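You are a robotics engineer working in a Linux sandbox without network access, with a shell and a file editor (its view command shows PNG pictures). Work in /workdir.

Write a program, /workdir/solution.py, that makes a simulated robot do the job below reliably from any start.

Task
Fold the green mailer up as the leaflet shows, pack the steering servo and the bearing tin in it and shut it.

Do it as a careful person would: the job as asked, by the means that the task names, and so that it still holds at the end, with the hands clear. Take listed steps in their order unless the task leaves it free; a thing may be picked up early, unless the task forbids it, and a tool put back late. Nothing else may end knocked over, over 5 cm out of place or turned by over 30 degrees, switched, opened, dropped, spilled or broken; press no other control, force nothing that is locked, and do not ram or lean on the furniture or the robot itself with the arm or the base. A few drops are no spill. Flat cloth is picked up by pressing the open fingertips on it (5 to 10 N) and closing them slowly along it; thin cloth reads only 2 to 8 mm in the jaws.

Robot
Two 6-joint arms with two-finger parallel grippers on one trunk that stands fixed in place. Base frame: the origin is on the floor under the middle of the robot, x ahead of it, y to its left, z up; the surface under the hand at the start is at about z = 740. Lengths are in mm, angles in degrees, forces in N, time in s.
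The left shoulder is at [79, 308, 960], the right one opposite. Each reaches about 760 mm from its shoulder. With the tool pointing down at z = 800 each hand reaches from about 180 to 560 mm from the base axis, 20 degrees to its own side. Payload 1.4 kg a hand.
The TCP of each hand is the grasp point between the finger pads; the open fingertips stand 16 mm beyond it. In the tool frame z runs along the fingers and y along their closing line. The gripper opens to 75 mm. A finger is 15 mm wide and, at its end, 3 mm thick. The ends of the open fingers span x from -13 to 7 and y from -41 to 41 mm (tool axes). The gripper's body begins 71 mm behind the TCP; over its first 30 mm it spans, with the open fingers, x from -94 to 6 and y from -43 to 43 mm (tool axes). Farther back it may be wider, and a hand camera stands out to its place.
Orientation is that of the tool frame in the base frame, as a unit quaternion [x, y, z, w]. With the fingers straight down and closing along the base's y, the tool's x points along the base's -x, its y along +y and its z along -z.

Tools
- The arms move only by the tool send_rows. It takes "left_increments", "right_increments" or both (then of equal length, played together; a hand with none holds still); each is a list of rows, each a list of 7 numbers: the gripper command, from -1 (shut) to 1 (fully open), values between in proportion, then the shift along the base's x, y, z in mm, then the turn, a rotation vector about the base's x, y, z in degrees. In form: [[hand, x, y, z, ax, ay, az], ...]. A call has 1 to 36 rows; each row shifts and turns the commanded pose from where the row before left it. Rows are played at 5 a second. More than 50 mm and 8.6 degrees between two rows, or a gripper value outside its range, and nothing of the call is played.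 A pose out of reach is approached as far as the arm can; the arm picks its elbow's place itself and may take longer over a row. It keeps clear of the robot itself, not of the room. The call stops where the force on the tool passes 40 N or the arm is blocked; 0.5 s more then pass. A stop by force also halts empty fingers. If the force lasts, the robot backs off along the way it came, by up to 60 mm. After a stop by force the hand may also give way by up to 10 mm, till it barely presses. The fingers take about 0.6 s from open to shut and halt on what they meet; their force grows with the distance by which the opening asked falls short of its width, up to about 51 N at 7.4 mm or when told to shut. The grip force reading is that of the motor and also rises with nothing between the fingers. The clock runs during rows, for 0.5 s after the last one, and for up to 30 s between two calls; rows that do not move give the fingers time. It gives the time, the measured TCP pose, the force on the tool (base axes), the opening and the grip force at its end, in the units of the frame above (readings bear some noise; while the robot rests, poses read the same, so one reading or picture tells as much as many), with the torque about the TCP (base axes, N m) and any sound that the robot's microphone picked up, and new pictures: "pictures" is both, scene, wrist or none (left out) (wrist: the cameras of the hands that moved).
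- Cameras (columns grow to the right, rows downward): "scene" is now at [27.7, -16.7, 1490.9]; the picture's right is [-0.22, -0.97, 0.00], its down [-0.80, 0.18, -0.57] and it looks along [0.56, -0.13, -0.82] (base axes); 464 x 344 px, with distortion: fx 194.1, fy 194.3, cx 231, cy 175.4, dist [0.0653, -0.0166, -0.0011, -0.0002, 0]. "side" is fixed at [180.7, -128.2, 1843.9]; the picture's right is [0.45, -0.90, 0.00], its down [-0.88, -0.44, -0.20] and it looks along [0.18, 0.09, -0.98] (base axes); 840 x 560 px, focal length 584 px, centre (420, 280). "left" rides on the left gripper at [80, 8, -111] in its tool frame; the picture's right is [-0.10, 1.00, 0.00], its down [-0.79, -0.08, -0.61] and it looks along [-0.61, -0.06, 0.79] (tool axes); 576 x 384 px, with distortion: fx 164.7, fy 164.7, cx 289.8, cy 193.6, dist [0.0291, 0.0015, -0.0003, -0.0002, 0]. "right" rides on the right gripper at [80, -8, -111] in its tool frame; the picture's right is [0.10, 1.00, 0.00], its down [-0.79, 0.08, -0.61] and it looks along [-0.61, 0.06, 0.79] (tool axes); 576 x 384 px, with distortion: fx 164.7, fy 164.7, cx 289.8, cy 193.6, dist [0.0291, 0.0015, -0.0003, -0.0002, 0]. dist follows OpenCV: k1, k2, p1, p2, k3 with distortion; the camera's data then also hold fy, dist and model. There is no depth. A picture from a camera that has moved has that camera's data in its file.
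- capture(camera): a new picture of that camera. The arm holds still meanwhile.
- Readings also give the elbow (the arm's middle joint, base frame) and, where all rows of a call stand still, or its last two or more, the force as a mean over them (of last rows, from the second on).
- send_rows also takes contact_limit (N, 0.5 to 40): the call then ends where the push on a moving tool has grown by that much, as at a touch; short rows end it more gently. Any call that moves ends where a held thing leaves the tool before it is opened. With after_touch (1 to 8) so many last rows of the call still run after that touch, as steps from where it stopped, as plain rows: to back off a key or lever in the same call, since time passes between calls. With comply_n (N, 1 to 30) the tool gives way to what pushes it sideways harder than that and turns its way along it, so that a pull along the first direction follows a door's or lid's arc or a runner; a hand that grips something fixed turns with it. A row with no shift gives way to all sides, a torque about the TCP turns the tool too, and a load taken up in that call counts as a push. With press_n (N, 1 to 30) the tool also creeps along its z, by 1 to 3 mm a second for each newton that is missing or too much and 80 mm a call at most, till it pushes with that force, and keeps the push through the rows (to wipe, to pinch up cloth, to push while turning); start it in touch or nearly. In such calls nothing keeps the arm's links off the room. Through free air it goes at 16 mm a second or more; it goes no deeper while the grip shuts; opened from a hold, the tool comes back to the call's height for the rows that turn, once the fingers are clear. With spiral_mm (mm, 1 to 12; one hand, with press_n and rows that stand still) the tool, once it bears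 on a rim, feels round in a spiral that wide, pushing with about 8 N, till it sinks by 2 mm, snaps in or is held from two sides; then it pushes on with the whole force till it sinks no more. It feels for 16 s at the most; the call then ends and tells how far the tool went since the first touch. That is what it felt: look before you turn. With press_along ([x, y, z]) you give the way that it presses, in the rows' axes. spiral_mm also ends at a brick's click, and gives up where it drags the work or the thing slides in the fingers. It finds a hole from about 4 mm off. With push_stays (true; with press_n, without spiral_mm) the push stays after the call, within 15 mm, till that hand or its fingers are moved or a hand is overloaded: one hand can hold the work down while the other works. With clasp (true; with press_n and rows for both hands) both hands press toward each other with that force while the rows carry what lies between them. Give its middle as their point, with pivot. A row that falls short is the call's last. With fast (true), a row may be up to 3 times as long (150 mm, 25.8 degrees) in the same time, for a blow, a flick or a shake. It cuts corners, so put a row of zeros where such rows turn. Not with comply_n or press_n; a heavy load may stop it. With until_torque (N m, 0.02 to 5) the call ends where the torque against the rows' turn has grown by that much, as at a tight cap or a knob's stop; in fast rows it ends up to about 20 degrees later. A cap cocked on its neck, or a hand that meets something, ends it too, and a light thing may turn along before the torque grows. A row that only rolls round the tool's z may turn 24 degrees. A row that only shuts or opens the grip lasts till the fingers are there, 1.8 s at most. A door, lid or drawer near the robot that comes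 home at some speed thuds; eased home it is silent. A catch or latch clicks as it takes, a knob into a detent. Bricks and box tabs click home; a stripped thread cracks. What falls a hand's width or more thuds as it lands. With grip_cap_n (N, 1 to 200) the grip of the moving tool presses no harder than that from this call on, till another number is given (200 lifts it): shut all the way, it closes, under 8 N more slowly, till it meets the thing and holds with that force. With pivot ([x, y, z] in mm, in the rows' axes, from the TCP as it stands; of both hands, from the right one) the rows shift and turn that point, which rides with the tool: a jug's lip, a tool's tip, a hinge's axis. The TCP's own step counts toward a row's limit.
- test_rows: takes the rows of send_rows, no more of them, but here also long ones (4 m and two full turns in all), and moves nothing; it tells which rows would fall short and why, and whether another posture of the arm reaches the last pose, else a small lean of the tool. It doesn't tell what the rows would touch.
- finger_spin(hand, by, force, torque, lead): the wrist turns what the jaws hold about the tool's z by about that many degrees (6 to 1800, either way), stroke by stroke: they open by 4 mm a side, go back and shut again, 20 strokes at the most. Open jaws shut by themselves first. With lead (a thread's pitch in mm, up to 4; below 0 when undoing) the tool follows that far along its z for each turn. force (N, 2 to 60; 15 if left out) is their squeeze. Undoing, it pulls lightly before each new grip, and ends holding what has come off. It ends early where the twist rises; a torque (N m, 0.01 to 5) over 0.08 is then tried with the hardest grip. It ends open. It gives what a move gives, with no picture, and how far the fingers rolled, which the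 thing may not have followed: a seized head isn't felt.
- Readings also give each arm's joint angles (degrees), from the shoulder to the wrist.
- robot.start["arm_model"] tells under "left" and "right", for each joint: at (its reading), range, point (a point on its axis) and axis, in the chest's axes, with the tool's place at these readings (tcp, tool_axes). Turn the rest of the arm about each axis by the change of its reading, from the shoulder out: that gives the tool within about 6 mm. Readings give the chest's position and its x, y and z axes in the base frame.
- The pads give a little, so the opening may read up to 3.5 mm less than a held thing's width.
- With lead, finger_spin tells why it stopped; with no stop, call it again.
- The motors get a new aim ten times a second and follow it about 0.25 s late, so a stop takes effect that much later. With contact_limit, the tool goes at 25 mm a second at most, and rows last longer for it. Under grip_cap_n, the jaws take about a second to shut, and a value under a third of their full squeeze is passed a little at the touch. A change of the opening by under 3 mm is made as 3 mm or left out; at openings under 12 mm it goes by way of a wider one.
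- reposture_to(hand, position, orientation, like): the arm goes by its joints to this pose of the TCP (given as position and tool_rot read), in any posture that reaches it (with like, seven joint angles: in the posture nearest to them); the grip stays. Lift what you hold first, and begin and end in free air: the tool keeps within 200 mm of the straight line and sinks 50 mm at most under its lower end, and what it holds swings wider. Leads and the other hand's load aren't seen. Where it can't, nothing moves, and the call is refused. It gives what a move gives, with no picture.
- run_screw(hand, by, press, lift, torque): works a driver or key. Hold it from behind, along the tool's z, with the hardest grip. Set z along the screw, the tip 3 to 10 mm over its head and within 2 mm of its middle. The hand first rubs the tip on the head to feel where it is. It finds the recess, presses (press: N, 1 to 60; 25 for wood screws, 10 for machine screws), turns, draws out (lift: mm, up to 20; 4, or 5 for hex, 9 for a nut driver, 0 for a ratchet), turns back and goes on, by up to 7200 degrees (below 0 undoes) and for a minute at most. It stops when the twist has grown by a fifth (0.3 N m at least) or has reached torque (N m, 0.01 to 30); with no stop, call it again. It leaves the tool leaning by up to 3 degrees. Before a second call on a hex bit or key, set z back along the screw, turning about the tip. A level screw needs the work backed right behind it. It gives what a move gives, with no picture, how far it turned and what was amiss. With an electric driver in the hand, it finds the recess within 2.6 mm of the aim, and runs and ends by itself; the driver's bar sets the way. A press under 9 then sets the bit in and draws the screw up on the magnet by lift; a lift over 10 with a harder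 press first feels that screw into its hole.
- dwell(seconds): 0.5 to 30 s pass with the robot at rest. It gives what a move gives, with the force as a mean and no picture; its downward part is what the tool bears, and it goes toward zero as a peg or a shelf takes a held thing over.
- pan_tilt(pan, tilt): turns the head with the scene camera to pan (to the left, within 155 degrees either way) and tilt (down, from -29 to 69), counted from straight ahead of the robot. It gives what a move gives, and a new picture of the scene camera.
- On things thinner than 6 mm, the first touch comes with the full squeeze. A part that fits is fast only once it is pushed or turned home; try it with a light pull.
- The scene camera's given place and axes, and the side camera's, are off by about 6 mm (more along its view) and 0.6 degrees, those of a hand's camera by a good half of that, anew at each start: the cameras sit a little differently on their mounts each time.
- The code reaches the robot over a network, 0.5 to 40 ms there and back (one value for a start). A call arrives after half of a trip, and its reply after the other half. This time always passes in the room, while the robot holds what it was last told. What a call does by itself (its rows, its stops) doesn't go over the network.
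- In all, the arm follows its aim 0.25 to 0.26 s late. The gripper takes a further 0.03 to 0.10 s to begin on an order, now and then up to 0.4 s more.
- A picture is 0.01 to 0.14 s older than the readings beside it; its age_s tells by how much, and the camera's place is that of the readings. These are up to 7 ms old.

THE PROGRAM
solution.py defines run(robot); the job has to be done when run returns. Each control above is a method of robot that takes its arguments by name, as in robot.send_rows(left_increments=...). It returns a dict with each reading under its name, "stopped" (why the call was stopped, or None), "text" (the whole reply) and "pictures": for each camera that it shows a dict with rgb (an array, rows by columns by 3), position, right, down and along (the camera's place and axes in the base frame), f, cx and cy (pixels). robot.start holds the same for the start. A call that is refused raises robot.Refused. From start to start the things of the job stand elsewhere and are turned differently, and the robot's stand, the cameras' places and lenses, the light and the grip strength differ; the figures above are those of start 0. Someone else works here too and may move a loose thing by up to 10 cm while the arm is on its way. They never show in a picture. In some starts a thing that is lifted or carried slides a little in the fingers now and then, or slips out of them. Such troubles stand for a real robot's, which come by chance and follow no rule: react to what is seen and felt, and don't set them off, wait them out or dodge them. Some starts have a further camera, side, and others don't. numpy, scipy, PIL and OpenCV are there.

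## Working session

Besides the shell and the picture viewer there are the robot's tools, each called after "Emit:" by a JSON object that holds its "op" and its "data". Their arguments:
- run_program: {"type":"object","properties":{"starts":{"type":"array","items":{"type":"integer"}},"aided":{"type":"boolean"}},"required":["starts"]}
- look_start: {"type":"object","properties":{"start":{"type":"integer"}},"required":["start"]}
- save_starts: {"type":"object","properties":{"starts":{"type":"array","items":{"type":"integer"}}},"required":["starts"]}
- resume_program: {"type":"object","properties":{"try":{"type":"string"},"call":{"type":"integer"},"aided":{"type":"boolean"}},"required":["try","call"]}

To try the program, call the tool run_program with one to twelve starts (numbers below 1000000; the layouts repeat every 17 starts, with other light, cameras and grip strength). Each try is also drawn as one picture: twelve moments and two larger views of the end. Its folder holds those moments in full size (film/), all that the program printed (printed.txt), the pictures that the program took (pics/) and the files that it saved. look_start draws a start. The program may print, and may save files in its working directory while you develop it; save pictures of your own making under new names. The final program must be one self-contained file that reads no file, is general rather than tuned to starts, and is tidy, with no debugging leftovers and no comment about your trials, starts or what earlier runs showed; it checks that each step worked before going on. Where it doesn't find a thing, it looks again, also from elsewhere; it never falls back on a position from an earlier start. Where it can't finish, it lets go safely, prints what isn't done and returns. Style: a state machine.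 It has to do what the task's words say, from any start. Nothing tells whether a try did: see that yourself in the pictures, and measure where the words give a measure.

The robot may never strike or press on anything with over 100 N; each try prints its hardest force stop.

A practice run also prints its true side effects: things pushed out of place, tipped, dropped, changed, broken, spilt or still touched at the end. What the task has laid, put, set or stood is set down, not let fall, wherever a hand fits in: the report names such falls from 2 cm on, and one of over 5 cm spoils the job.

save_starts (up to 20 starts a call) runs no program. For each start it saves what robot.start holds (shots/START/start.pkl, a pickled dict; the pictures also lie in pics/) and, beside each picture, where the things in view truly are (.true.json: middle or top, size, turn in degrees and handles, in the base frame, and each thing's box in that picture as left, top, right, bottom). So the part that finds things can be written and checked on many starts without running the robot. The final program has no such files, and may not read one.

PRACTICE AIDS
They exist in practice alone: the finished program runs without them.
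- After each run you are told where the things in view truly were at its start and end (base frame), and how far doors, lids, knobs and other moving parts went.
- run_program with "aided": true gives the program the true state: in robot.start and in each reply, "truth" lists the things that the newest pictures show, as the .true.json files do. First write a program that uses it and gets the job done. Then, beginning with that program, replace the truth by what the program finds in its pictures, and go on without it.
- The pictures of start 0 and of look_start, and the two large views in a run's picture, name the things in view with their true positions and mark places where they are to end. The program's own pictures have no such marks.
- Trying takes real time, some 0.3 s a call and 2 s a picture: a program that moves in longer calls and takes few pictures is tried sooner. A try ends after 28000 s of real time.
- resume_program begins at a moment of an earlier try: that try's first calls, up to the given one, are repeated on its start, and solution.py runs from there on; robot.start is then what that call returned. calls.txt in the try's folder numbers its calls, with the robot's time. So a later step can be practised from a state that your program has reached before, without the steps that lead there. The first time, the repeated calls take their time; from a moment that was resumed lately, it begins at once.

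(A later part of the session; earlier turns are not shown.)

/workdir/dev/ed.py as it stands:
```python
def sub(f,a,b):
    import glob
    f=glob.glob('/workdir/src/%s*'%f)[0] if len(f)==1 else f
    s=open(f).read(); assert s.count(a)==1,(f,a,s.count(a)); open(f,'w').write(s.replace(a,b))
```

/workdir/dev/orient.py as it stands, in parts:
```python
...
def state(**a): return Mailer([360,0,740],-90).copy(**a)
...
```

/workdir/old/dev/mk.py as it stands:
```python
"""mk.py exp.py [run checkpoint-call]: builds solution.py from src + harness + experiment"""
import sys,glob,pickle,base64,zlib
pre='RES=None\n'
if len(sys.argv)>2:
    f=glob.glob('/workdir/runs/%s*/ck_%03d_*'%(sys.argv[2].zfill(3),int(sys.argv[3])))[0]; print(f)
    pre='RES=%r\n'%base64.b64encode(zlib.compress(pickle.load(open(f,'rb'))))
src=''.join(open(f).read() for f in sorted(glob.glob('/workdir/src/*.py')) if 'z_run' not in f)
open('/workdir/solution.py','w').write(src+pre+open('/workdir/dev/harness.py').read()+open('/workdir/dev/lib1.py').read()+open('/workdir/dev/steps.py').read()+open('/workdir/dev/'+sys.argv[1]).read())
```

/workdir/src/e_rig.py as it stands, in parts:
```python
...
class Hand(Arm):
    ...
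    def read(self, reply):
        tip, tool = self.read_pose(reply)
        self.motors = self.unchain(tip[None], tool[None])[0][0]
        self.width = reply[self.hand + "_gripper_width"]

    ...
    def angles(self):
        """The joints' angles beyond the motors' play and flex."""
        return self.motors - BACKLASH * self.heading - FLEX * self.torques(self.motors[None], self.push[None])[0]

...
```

```bash
cd /workdir; wc -l src/*; cat tmp/x.py
```

```text
    86 src/a_base.py
   142 src/b_card.py
   130 src/c_arm.py
   358 src/d_sight.py
   311 src/e_rig.py
   206 src/f_bench.py
   147 src/g_flat.py
   266 src/h_fold.py
   232 src/i_lid.py
   131 src/j_pack.py
   149 src/k_job.py
     2 src/z_run.py
  2160 total
TRACE=('pinch_tuck','lower_lid','fork_tuck')
STOP=lambda job: job.state[0] in('recover','inspect')
_rep=rep
def rep(job,tag,*hands): _rep(job,tag[:5]+' P%.1f o%.0f'%(-hands[0].push[2],hands[0].opening),*hands)
def pinch_tuck(self,hand): raise Trouble('end')
Closing.pinch_tuck=pinch_tuck
def rep(job,tag,*hands):
    h=hands[0]; tap=job.rig.robot; tap.capture(camera=h.hand); t=tap.true_mailer(); g=tap.gauge
    t=Mailer(g[0]+g[2]+turn(EZ,g[1])@(t.origin-g[2]),t.yaw+g[1],t.angles); R_,s=t.placements()['tuck']; tip,tool=h.now()
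    back=toward(tool[:,1],-R_[:,1]); c=(tip+back*h.width/2+6*tool[:,0]-s)@R_
    pad=tip-back*h.width/2; edge=t.point('tuck',48,270.5,1.5); up=toward(unit(np.cross(t.axes[:,0],back)),EZ)
    say(tap.n,'P%.1f'%-h.push[2],'w%.1f'%h.width,'corner x%.1f r%.1f depth%.1f'%(c[0],c[1]-217.5,c[2]),'edge gap %.1f up %.1f'%((edge-pad)@back,(edge-pad-6*tool[:,0])@up),'lag%.0f'%np.degrees(np.arccos(abs(back@R_[:,2]))),'lid%.1f tuck%.1f'%(t.angles['lid'],t.angles['tuck']),h.miss()@t.axes,tap.truth['green mailer']['tilt'])
```

```bash
cd /workdir; cat src/i_lid.py
```

```text
# ------------------------------------------------------------------ steps: the lid

LID_BACK = -30  # how far the lid is bent back for it to stay upright
TUCK_FOLD = 122  # how far the tuck flap is bent while the lid comes down
LID_GIVE = 8  # how far the lid leans forward under a push on the flap; any less, and the box tips over backward
WRIST_SPRING = 0.13  # N for each mm that the tips of leaning fingers are off their aim


def cradle(mailer, flap, x, y, tool, gap):
    """A waypoint with one finger on the outer face of a flap of the lid and the other gap behind the lid."""
    normal, lid = mailer.normal(flap), mailer.normal("lid")
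    across = toward(tool[:, 1], -lid)
    pad = mailer.point(flap, x, y) - normal * pad_reach(tool, across, normal)
    opening = min(60, ((pad - mailer.point("lid", 0, 113)) @ lid + gap + 6 * abs(tool[:, 0] @ lid)) / -(across @ lid))
    return Way(pad + across * opening / 2, tool, opening, rows=1)


class Closing(Folding):
    """The wings, the tuck flap and the lid."""

    def hold_front(self, hand):
        """Holds the box down by its front wall."""
        self.grip_front(hand, -53 * hand.side, 20, self.lean(hand, 27, 0, 90), opening=25)
        self.go(hand, Way(push=-5 * EZ), Way(rows=1))

    def fold_wing(self, hand):
        """Pinches a wing against the lid."""
        m, holder, out = self.mailer, self.other(hand), self.outward(hand)
        wing, tool = "wing" + hand.mark, self.lean(hand, 58, 0, 90)

        def way(angle, effort=1):
            folded = m.copy(**{wing: angle})
            force = effort * np.interp(angle, [0, 15, 30, 110, 130], [0, 4, 2, 3, 0]) * folded.normal(wing)
            gap = np.interp(angle, [0, 85, 110, 130], [45, 20, 10, 0])
            return cradle(folded, wing, -115 * hand.side, 174, tool, gap)._replace(push=force)

        if self.packed:
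            self.hold_front(holder)
        else:
            self.press(holder, m.to_world([0, -8, CARD]), self.lean(holder, 30, 10, 90), 15)
        start = min(m.angles[wing], 60) if m.angles[wing] > 20 else 0
        first = way(start - 14, 0)
        self.approach(hand, first.tip + 70 * out + vec(-40, 0, 20), tool, first.opening)
        self.go(hand, Way(first.tip + 50 * out), Way(first.tip, rows=4), Way(rows=1))
        for stretch in ((start - 8, start + 40, 13), (start + 46, 106, 11), (111, 161, 10)):
            self.go(hand, *map(way, np.linspace(*stretch)), Way(rows=2))
        self.rig.wait(18)
        m.angles[wing] = 91
        self.go(hand, *[way(a, 0) for a in range(147, 74, -12)], Way(way(75).tip + 70 * out + 10 * EZ))
        if self.packed:
            self.release_front(holder)
        else:
            self.go(holder, Way(push=RELAXED, rows=3), Way(m.to_world([0, -33, 80])))

    def beside_lid(self, hand, angle, inward=53):
        """Tool axes for reaching in from the side to the lid's end, rolled by that angle with the lid."""
        return turn(self.mailer.axes[:, 0], angle) @ self.lean(hand, inward, 0, 90)

    def crack_tuck(self):
        """Takes the tuck flap by its faces and twists it forward."""
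        m, hand, holder = self.mailer, self.right, self.left

        def way(angle, effort=1):
            bent = m.copy(lid=m.angles["lid"] + effort * np.interp(angle, [0, 15, 40, 80], [0, 2, -2, -8]), tuck=angle)
            tool = self.beside_lid(hand, bent.angles["back"] - 90 + bent.angles["lid"] + angle)
            push = np.interp(angle, [0, 15, 80], [0, 1.5, 3]) * m.axes[:, 1] - np.interp(angle, [0, 8], [0, 3]) * EZ
            return Way(bent.point("tuck", 48, 250, CARD / 2), tool, push=effort * push, rows=1)

        self.hold_front(holder)
        first = way(m.angles["tuck"], 0)
        self.approach(hand, first.tip + 80 * self.outward(hand) + vec(-40, 0, 35), first.tool, 40)
        self.go(hand, Way(first.tip - 40 * first.tool[:, 2]), Way(first.tip, rows=4),
                Way(opening=0, rows=2), Way(rows=3))
        if not 1 < hand.width < 9:
            raise Trouble("the tuck flap isn't in the jaws")
        twisting = map(way, np.arange(m.angles["tuck"] + 4, 79, 4))
        self.go(hand, *[step for step in twisting if hand.reaches([step])], Way(rows=2))
        self.rig.wait(6)
        last, m.angles["tuck"] = way(42, 0), 38
        self.go(hand, *[way(a, 0) for a in (64, 57, 49)], last,
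                Way(opening=25, rows=2), Way(last.tip - 55 * last.tool[:, 2]))
        self.release_front(holder)

    def open_lid(self):
        """Pushes a lid that has sprung half open back by the tuck flap's edge, so that it can be shut anew."""
        m, hand, holder = self.mailer, self.right, self.left
        start, tool = m.angles["lid"], self.lean(hand, 40, 0, 90)

        def way(lid, force, gap=0):
            edge = m.copy(lid=lid).point("tuck", 0, 270.5, CARD / 2)
            return Way(edge + 24 * tool[:, 2] - (6 + gap) * m.axes[:, 1], tool, push=force * m.axes[:, 1], rows=1)

        self.press(holder, m.to_world([-87 * holder.side, -42, 62]), self.lean(holder, 45, 0, 0), 10)
        first = way(start, 0, 18)
        self.approach(hand, first.tip - 70 * tool[:, 2], tool, 0)
        self.go(hand, Way(first.tip, rows=4), way(start, 0)._replace(rows=3))
        self.go(hand, *[way(a, 2) for a in np.linspace(start - 2, LID_BACK, 24)], Way(rows=2))
        self.rig.wait(12)
        m.angles["lid"] = 0
        self.go(hand, *[way(a, 0) for a in np.linspace(LID_BACK + 4, 16, 10)],
                Way(way(16, 0, 12).tip - 70 * tool[:, 2]))
        self.lift_off(holder, 40)

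    def shut(self):
        """One hand bends the tuck flap in, the other takes it over and lowers the lid, the first presses it home."""
        self.fork_tuck(self.right)
        self.pinch_tuck(self.left)
        self.lower_lid(self.left)
        self.press_lid(self.right, self.left)

    def bearing_down(self, force):
        """A push on the tuck flap."""
        return force * unit(0.15 * self.mailer.axes[:, 1] - EZ)

    def fork_tuck(self, hand):
        """Bends the tuck flap down with one finger on its face and the other before its edge."""
        m, lag = self.mailer, 59  # the fingers stand at that angle to the flap
        lid, start, x = m.angles["lid"], m.angles["tuck"], -44 * hand.side
        firmness = np.interp(start, [45, 70], [1, 0.5])  # a flap that has been folded right in once is soft

        def way(angle, lower, force, slack):
            bent = m.copy(lid=lid + lower, tuck=angle)
            tool = self.beside_lid(hand, m.angles["back"] - 90 + lid + lower + angle - lag)
            flap = bent.placements()["tuck"][0]
            opening = 23 * np.sin(np.radians(lag)) + 3 * np.cos(np.radians(lag)) + slack
            pad = bent.point("tuck", x, 247.5) - flap[:, 2] * 6 * abs(tool[:, 0] @ flap[:, 2])
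            tip = pad + toward(tool[:, 1], flap[:, 1]) * opening / 2
            return Way(tip, tool, opening, self.bearing_down(force), rows=1)

        def bending(angle, extra):
            force = firmness * np.interp(angle - start, [0, 10, 30, 45], [1, 2.7, 4.1, 4.6])
            return way(angle, np.interp(angle - start, [0, 8, 20], [2, 6, LID_GIVE]), max(force + extra, 0.3), 1.5)

        def touched(angles):
            return m.copy(lid=angles[0], tuck=angles[1]).point("tuck", x, 247.5)

        def felt(angle):
            """The angles of the lid and the flap, going by where the fingers are."""
            aimed = [lid + LID_GIVE, angle]
            spot = touched(aimed) + hand.miss()
            return least_squares(lambda angles: touched(angles) - spot, aimed).x

        first = way(start, 0, 0, 9)
        up = toward(unit(np.cross(m.axes[:, 0], first.tool[:, 1])), EZ)
        self.approach(hand, first.tip + 35 * up + 90 * self.outward(hand), first.tool, first.opening)
        self.confirm(hand)
        self.go(hand, *[hand.eased(first.tip + gap * up, first.tool)._replace(rows=4) for gap in (35, 8)], Way(rows=1))
        self.rig.settle([hand], 2.5)
        extra = 0
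        for angles in [*np.array_split(np.linspace(start, 104, 18), 6), [104], [104]]:
            self.go(hand, *[bending(angle, extra) for angle in angles], Way(rows=2))
            state = felt(angles[-1])
            extra = np.clip(extra + 0.05 * (lid + LID_GIVE + angles[-1] - state.sum()), -1.5, 2.7)
            if state[1] > 96:
                break
        m.angles["lid"], m.angles["tuck"] = state
        if not 88 < m.angles["tuck"] < 122:
            raise Trouble("the tuck flap hasn't followed the fingers")

    def on_tuck(self, hand, lid, tuck, gap, push):
        """A waypoint with one finger on the tuck flap and the other gap behind the lid."""
        bent, tool = self.mailer.copy(lid=lid, tuck=tuck), self.beside_lid(hand, 0.87 * lid - 22, 48)
        return cradle(bent, "tuck", -29 * hand.side, 253, tool, gap)._replace(push=push)

    def pinch_tuck(self, hand):
        """Takes the bent flap over from the other hand, and folds it on till it and the lid are between the fingers."""
        m, helper, out = self.mailer, self.other(hand), self.outward(hand)
        lid, start = m.angles["lid"], m.angles["tuck"]

        def way(angle, force):
            gap = np.interp(angle, [100, 112, TUCK_FOLD], [16, 10, 0])
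            return self.on_tuck(hand, lid, angle, gap, self.bearing_down(force))

        first = way(start, 0)
        up = toward(unit(np.cross(m.axes[:, 0], first.tool[:, 1])), EZ)
        self.approach(hand, first.tip + 78 * out + 45 * up, first.tool, first.opening)
        self.go(hand, Way(first.tip + 35 * up), Way(first.tip + 16 * up, rows=3), Way(rows=1))
        self.rig.settle([hand], 2.5)
        force = np.clip(0.88 * (WRIST_SPRING * helper.miss()[2] - helper.push[2]), 1, 5)  # what the flap pushes back
        self.go(hand, Way(first.tip, rows=4), Way(push=self.bearing_down(force / 2), rows=2), Way(rows=1))
        (tip, tool), normal = helper.aimed(), m.normal("tuck")
        self.rig.move({hand: [Way(push=self.bearing_down(force), rows=3)],
                       helper: [Way(push=RELAXED, rows=3), Way(tip - 24 * normal, rows=3),
                                Way(tip - 45 * normal - 110 * out, turn(m.axes[:, 0], -30) @ tool)]})
        for angles in np.array_split(np.linspace(min(start + 3, TUCK_FOLD), TUCK_FOLD, 9), 3):
            force = np.clip(force + WRIST_SPRING * (hand.miss()[2] + 1), 0.5, 6)
            self.go(hand, *[way(angle, force) for angle in angles], Way(rows=2))
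        if hand.width > hand.opening + 7 or hand.miss()[2] < -18:
            raise Trouble("the tuck flap isn't pinched by its face")
        m.angles["tuck"] = TUCK_FOLD

    def lower_lid(self, hand):
        """Carries the pinched flap and lid down till the flap is in the box."""
        m, most = self.mailer, np.clip(1 - hand.push[2], 2, 5.3)  # much more than the flap bears would sink the fingers

        def way(lid):
            cracking = np.interp(lid, [3, 15, 25], [0, 1, 0]) * m.copy(lid=lid).normal("lid")
            down = min(np.interp(lid, [18, 35, 55], [5.3, 3, 2]), most)
            return self.on_tuck(hand, lid, TUCK_FOLD, 0, cracking - down * EZ)

        for angles in (np.linspace(m.angles["lid"] + 3, 30, 8), np.linspace(34, 54, 6), np.linspace(57, 68, 4)):
            self.go(hand, *map(way, angles), Way(rows=2))
            m.angles["lid"] = angles[-1]
            if norm(hand.miss()) > 24:
                raise Trouble("the lid doesn't come down freely")
        for _ in range(3):
            if hand.miss()[2] > -0.5:
                self.go(hand, Way(push=hand.push - load(1.5 * EZ), rows=2), Way(rows=2))

    def press_lid(self, hand, carrier=None):
        """Presses the lid down flat; a hand that carries it lets go once it is held."""
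        m, tool, start = self.mailer, self.lean(hand, 50, 0, 90), self.mailer.angles["lid"]

        def way(angle, effort):
            return self.behind("lid", angle, "lid", -41 * hand.side, 180, tool, effort)

        first = way(start - 8, 0)
        self.go(hand, Way(first.tip + 60 * self.outward(hand) + 50 * EZ, tool, 0), Way(first.tip, rows=4),
                way(start - 4, 1), way(start, 2), Way(rows=1))
        if not -16 < hand.miss()[2] < 10:
            raise Trouble("the lid isn't felt where it should be")
        if carrier:
            (tip, axes), out = carrier.aimed(), self.outward(carrier)
            self.go(carrier, Way(opening=carrier.opening + 12, push=RELAXED, rows=3),
                    Way(tip + 45 * out - 10 * axes[:, 2], opening=carrier.opening + 16, rows=5),
                    Way(tip + 110 * out - 10 * axes[:, 2] + 20 * EZ, turn(m.axes[:, 0], -15) @ axes))
        self.go(hand, *[way(a, 2) for a in np.linspace(start + 2, 90, 8)], Way(push=-10 * EZ), Way(rows=2))
        self.rig.wait(15)
        m.angles.update(lid=90, tuck=90)
        self.lift_off(hand, 60)
```

```bash
cd /workdir; python3 - <<'E'
exec(open('/workdir/dev/ed.py').read())
sub('i','[*np.array_split(np.linspace(start, 104, 18), 6), [104], [104]]','[*np.array_split(np.linspace(start, 96, 15), 5), [96], [96]]')
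sub('i','if state[1] > 96:','if state[1] > 91:')
sub('i','if not 88 < m.angles["tuck"] < 122:','if not 84 < m.angles["tuck"] < 122:')
E
cat > tmp/x.py <<'E'
TRACE=('pinch_tuck','lower_lid','fork_tuck')
STOP=lambda job: job.state[0] in('recover','inspect')
E
python3 dev/mk.py 123.5010:527 -f tmp/x.py; cat src/k_job.py; cat dev/mk.py
```

```text
# ------------------------------------------------------------------ the state machine

class Job(Packing):
    """A state is the name of a method with its arguments.

        learn -> inspect -> a step -> inspect -> ... -> done
        any state, on trouble -> recover -> inspect
        any state, once its tries are used up -> give_up

    The state inspect checks in new pictures what the last step has done, and picks the next one by that."""

    USUAL_TRIES = 4
    TRIES = dict(slide=10, spin=5, crack_front=8, shift=10, seek=8, clear=6, pack=6, inspect=150, recover=25)

    def __init__(self, robot):
        super().__init__(robot)
        self.state, self.tries = ("learn",), Counter()
        self.troubles = (Trouble, robot.Refused, ValueError)  # the last from a fit or a path that has no solution

    def run(self):
        while self.state[0] not in ("done", "give_up"):
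            self.state = self.step(*self.state)
        self.finish()

    def step(self, name, *arguments):
        """Runs a state and gives the next one."""
        key = (name, *[a for a in arguments if isinstance(a, (Hand, Thing))])
        self.tries[key] += 1
        if self.tries[key] > self.TRIES.get(name, self.USUAL_TRIES):
            return "give_up", name
        try:
            return getattr(self, name)(*arguments) or ("inspect",)
        except self.troubles as trouble:
            print(f"{name}: {trouble}")
            return ("recover",)

    def let_go(self):
        """Sets down what is held, opens the jaws and gets the hands clear."""
        if self.held:
            self.put_back()
        openings = {hand: min(hand.width + 14, 75) if hand.width > 1 else 0 for hand in self.hands}
        self.rig.move({hand: [Way(push=RELAXED), Way(opening=opening, rows=3)] for hand, opening in openings.items()},
                      grip_cap_n=FULL_GRIP)
        self.park(*self.hands)

    def finish(self):
        """Gets the hands clear and tells how far the job has got."""
        for _ in range(self.USUAL_TRIES):
            try:
                self.let_go()
                break
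            except self.troubles as trouble:
                print(f"letting go: {trouble}")
        if self.state[0] == "done":
            print("The mailer is folded, packed and shut.")
            return
        undone = ["folding the box"] * (len(self.locked) < 2)
        undone += [f"packing the {thing.name}" for thing in self.things if thing not in self.packed]
        print(f"Gave up at the step {self.state[1]}. Not done: {', '.join(undone + ['shutting the lid'])}.")

    def recover(self):
        """Lets go and finds the mailer again from afar."""
        self.upset = True
        self.let_go()
        self.rig.agree()
        if self.table is None:
            return ("learn",)
        self.mailer = search_place(self.mailer, [self.rig.survey()])
        return ("inspect",)

    def inspect(self):
        """Looks at the mailer with all three cameras and gives the first step that is still to do."""
        scene = self.observe(*self.hands)
        self.note_locked()
        self.note_packed(scene)
        if self.mailer.tipped:
            return ("raise_back",) if abs(self.mailer.axes[1, 1]) > 0.8 else ("set_upright",)
        return self.next_flat() or self.next_wall() or self.next_lid() or ("done",)

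    def off(self, goal, distance, angle):
        """Whether the mailer lies farther than that from where it is wanted."""
        return norm(goal.origin - self.mailer.origin) > distance or abs(wrap(goal.yaw - self.mailer.yaw)) > angle

    def short_of(self, crease, good, enough, *key):
        """Whether a crease needs more folding: below good at first, below enough after two tries."""
        return self.mailer.angles[crease] < (good if self.tries[key] < 2 else enough)

    def next_flat(self):
        """The steps for which the mailer lies sideways."""
        angles = self.mailer.angles
        if angles["back"] > 22:
            return None
        for thing in self.things:
            if thing.place is None:
                return "seek", thing
            if abs(thing.place[1]) < ASIDE - 30:
                return "clear", thing
        goal = self.sideways()
        if angles["front"] < 45 and self.off(goal, 20, 180):
            return ("slide",)
        if angles["front"] < 45 and self.off(goal, np.inf, 7):
            return ("spin",)
        if angles["front"] < 6:
            return ("crack_front",)
        if self.short_of("front", 78, 70, "fold_front"):
            return ("fold_front",)
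        if angles["back"] > 5:
            return ("raise_back",)
        return ("shift", goal) if self.off(goal, 30, 10) else ("crack_back",)

    def next_wall(self):
        """The steps that make the box, with its lid at the back."""
        angles = self.mailer.angles
        if len(self.locked) == 2:
            return None
        bare = all(angles[name] < 45 for name in CREASES if "ear" in name)
        if bare and self.short_of("back", 78, 68, "fold_back"):
            goal = self.work_place(-90, 362)
            return ("shift", goal) if self.off(goal, 18, 6) else ("fold_back",)
        goal = self.work_place(-90, 400)
        if self.off(goal, 15, 5):
            return "shift", goal
        open_sides = [hand for hand in (self.right, self.left) if hand not in self.locked]
        for hand in open_sides:
            walls = [wall for wall in ("back", "front")
                     if self.short_of(f"{wall}_ear{hand.mark}", 68, 55, "fold_ears", hand)]
            if walls:
                return "fold_ears", hand, walls
        return "make_side", open_sides[0]

    def next_lid(self):
        """Packing and shutting."""
        angles = self.mailer.angles
        if angles["lid"] > 68:
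            return ("press_lid", self.right) if angles["lid"] < 85 else None
        if angles["lid"] > 15:
            return ("open_lid",)
        goal = self.work_place(-90, 400)
        if self.off(goal, 20, 6):
            return "shift", goal
        for hand in (self.right, self.left):
            if self.short_of("wing" + hand.mark, 84, 78, "fold_wing", hand):
                return "fold_wing", hand
        for thing in self.things:
            if thing not in self.packed:
                return "seek" if thing.place is None else "pack", thing
        return ("crack_tuck",) if angles["tuck"] < 28 else ("shut",)


"""mk.py [-r run.start:call ...] [-x 'python code' | -f file] | final : builds solution.py"""
import sys,glob,pickle,base64,re
a=sys.argv[1:]; files=sorted(glob.glob('/workdir/src/*.py'))
if a==['final']: open('/workdir/solution.py','w').write(''.join(open(f).read() for f in files)); sys.exit()
res={}; post=''
for x in a:
    m=re.fullmatch(r'(\d+)\.(\d+):(\d+)',x)
    if m:
        d='/workdir/runs/%03d_start%s'%(int(m[1]),m[2]); f=sorted(glob.glob(d+'/ck_%04d_*'%int(m[3])))[0]
        L=pickle.load(open(d+'/log.pkl','rb')); l=[l['r'] for l in L if l['n']<=int(m[3]) and 'left_position' in l['r']][-1]
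        res[(l['time'],*l['left_position'],*l['right_position'])]=base64.b64encode(pickle.load(open(f,'rb')))
if '-f' in a: post+=open(a[a.index('-f')+1]).read()
if '-x' in a: post+=a[a.index('-x')+1]+'\n'
open('/workdir/solution.py','w').write(''.join(open(f).read() for f in files if 'z_run' not in f)+'RES=%r\n'%res+open('/workdir/dev/harness.py').read()+post)
```

Emit:
{"op": "resume_program", "data": {"try": "123_start5010", "call": 527, "aided": true}}

```text
start 5010: the program ran to its end; ended at 1215 s after 50 calls; force stops 0; side effects: none; picture: runs/128_start5010/film.png
truly, at the start (base frame, mm): green mailer middle [471.0, 0.0, 741.0], turned -78.0 degrees; steering servo middle [559.0, 279.0, 750.0], turned -104.0 degrees; green mailer inside top [475.0, 1.0, 743.0], turned -78.0 degrees; bearing tin middle [525.0, -394.0, 748.0], turned -75.0 degrees; green mailer right front ear middle [414.0, -126.0, 741.0], turned to -0.0 degrees (shut 90.0, open 0.0); green mailer front wall middle [390.0, -18.0, 741.0], turned to 0.0 degrees (shut 90.0, open 0.0); green mailer right outer wall middle [496.0, -118.0, 741.0], turned to -0.0 degrees (shut 90.0, open 0.0); green mailer right wall top middle [503.0, -150.0, 741.0], turned to 0.0 degrees (shut 90.0, open 0.0); green mailer right inner wall middle [510.0, -182.0, 741.0], turned to 0.0 degrees (shut 90.0, open 0.0); green mailer left front ear middle [367.0, 91.0, 741.0], turned to -0.0 degrees (shut 90.0, open 0.0); green mailer right back ear middle [575.0, -91.0, 741.0], turned to 0.0 degrees (shut 90.0, open 0.0); green mailer back wall middle [553.0, 18.0, 741.0], turned to -0.0 degrees (shut 90.0, open 0.0); green mailer left outer wall middle [446.0, 118.0, 741.0],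 turned to -0.0 degrees (shut 90.0, open 0.0); green mailer left inner wall middle [432.0, 181.0, 741.0], turned to 0.0 degrees (shut 90.0, open 0.0); green mailer left wall top middle [439.0, 150.0, 741.0], turned to 0.0 degrees (shut 90.0, open 0.0); green mailer left back ear middle [528.0, 126.0, 741.0], turned to 0.0 degrees (shut 90.0, open 0.0)
truly, at the end (base frame, mm): green mailer middle [384.0, 15.0, 741.0], turned -99.0 degrees; steering servo middle [396.0, 40.0, 753.0], turned 172.0 degrees; green mailer inside top [387.0, 14.0, 743.0], turned -99.0 degrees; bearing tin middle [385.0, -13.0, 751.0], turned -86.0 degrees; green mailer right wall top middle [369.0, -72.0, 801.0], turned to 80.3 degrees (shut 90.0, open 0.0); green mailer left wall top middle [398.0, 101.0, 801.0], turned to 84.2 degrees (shut 90.0, open 0.0); green mailer left outer wall middle [398.0, 104.0, 771.0], turned to 89.6 degrees (shut 90.0, open 0.0); green mailer left inner wall middle [397.0, 97.0, 772.0], turned to 95.0 degrees (shut 90.0, open 0.0); green mailer right outer wall middle [369.0, -75.0, 771.0], turned to 89.6 degrees (shut 90.0, open 0.0); green mailer left lid wing middle [397.0, 91.0, 777.0], turned to 94.0 degrees (shut 90.0, open 0.0); green mailer right lid wing middle [372.0, -62.0, 777.0], turned to 94.2 degrees (shut 90.0, open 0.0); green mailer right inner wall middle [370.0, -68.0, 773.0], turned to 98.9 degrees (shut 90.0, open 0.0); green mailer lid middle [384.0, 15.0, 798.0], turned to 91.4 degrees (shut 90.0, open 0.0); green mailer front wall middle [330.0, 23.0, 771.0], turned to 89.3 degrees (shut 90.0, open 0.0); green mailer tuck flap middle [333.0, 23.0, 770.0], turned to 88.2 degrees (shut 90.0, open 0.0); green mailer back wall middle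 [436.0, 6.0, 771.0], turned to 91.1 degrees (shut 90.0, open 0.0)
truly, parts that move: green mailer right front ear turns from 90 (shut) to 0 (open) degrees: -0 at the start, -0 to -0 on the way, -0 at the end; green mailer front wall turns from 90 (shut) to 0 (open) degrees: 0 at the start, 0 to 90 on the way, 89.3 at the end; green mailer right outer wall turns from 90 (shut) to 0 (open) degrees: -0 at the start, -0 to 89.6 on the way, 89.6 at the end; green mailer right wall top turns from 90 (shut) to 0 (open) degrees: 0 at the start, 0 to 80.3 on the way, 80.3 at the end; green mailer right inner wall turns from 90 (shut) to 0 (open) degrees: 0 at the start, 0 to 98.9 on the way, 98.9 at the end; green mailer left front ear turns from 90 (shut) to 0 (open) degrees: -0 at the start, -0 to 89.5 on the way, 89.5 at the end; green mailer right back ear turns from 90 (shut) to 0 (open) degrees: 0 at the start, 0 to 89.5 on the way, 89.5 at the end; green mailer back wall turns from 90 (shut) to 0 (open) degrees: -0 at the start, -0 to 91.3 on the way, 91.1 at the end
577 END inspect
```

```bash
cd /workdir; tail -40 runs/128_start5010/log.txt | cut -c1-200; python3 dev/mk.py final; awk 'length>120' solution.py; python3 -c "import ast;ast.parse(open('solution.py').read())"; wc solution.py; cp -r src old/src_129; cp solution.py old/final_129.py; grep -n -i -E "truth|debug|trial|run [0-9]|start [0-9]|open\(|pickle" solution.py
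```

```text
527 shut
      531 fork_tuck:32  R(45,28,202) e(1,1,-3) r(-0,0,-0) F(-0,6,1) w31 (388,3) -89 t0
      535 fork_tuck:36  R(46,8,189) e(1,-2,0) r(-1,0,-0) F(1,4,3) w23 back=91 lid=6 tuck=50 (388,3) -89 t0
      537 fork_tuck:36  R(46,-1,179) e(2,-3,0) r(-1,0,-0) F(0,3,4) w23 lid=9 tuck=61 (388,3) -89 t0
      539 fork_tuck:36  R(46,-3,171) e(2,-2,1) r(0,-0,-0) F(1,2,4) w23 tuck=72 (388,3) -89 t0
      541 fork_tuck:36  R(46,-4,162) e(2,-2,1) r(0,0,0) F(-0,1,5) w23 tuck=84 (388,3) -89 t0
      543 fork_tuck:36  R(45,-3,150) e(1,-2,-3) r(-0,-0,0) F(1,-1,6) w24 tuck=104 (388,3) -89 t0
      546 pinch_tuck:12  L(-27,34,170) e(2,2,4) r(1,-0,-0) F(-0,2,0) w59 (388,3) -89 t0
      553 pinch_tuck:15  L(-31,33,153) e(-2,4,3) r(1,0,0) F(1,3,0) w59 (388,3) -89 t0
      556 pinch_tuck:22  L(-32,29,144) e(-3,1,-1) r(-1,1,0) F(1,-0,5) w56 lid=10 tuck=109 (388,3) -89 t0
      558 pinch_tuck:22  L(-32,28,141) e(-3,0,-1) r(-1,1,1) F(0,1,5) w49 tuck=116 (388,3) -89 t0
      560 pinch_tuck:22  L(-32,28,134) e(-3,2,-4) r(-0,1,1) F(-0,4,3) w36 tuck=130 (387,3) -89 t0
      562 lower_lid:10  L(-31,7,123) e(-2,3,-1) r(0,1,0) F(1,4,3) w38 lid=24 (385,2) -88 t0
      564 lower_lid:10  L(-29,-14,103) e(-0,3,6) r(1,-0,0) F(-2,2,4) w39 lid=43 tuck=132 (381,1) -88 t0
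      566 lower_lid:10  L(-28,-21,82) e(1,1,4) r(1,-0,-0) F(-2,-1,6) w39 lid=61 (382,1) -88 t0
      568 lower_lid:16  L(-28,-21,82) e(1,2,3) r(1,-0,-0) F(-0,1,5) w40 (382,1) -88 t0
      570 lower_lid:16  L(-28,-22,80) e(1,1,2) r(1,-0,-0) F(1,1,4) w40 lid=64 (381,1) -88 t0
      572 lower_lid:16  L(-29,-24,76) e(-0,-1,-2) r(1,0,-0) F(1,1,4) w40 lid=69 tuck=129 (381,2) -88 t0
577 END inspect
  2160  13935 110977 solution.py
```

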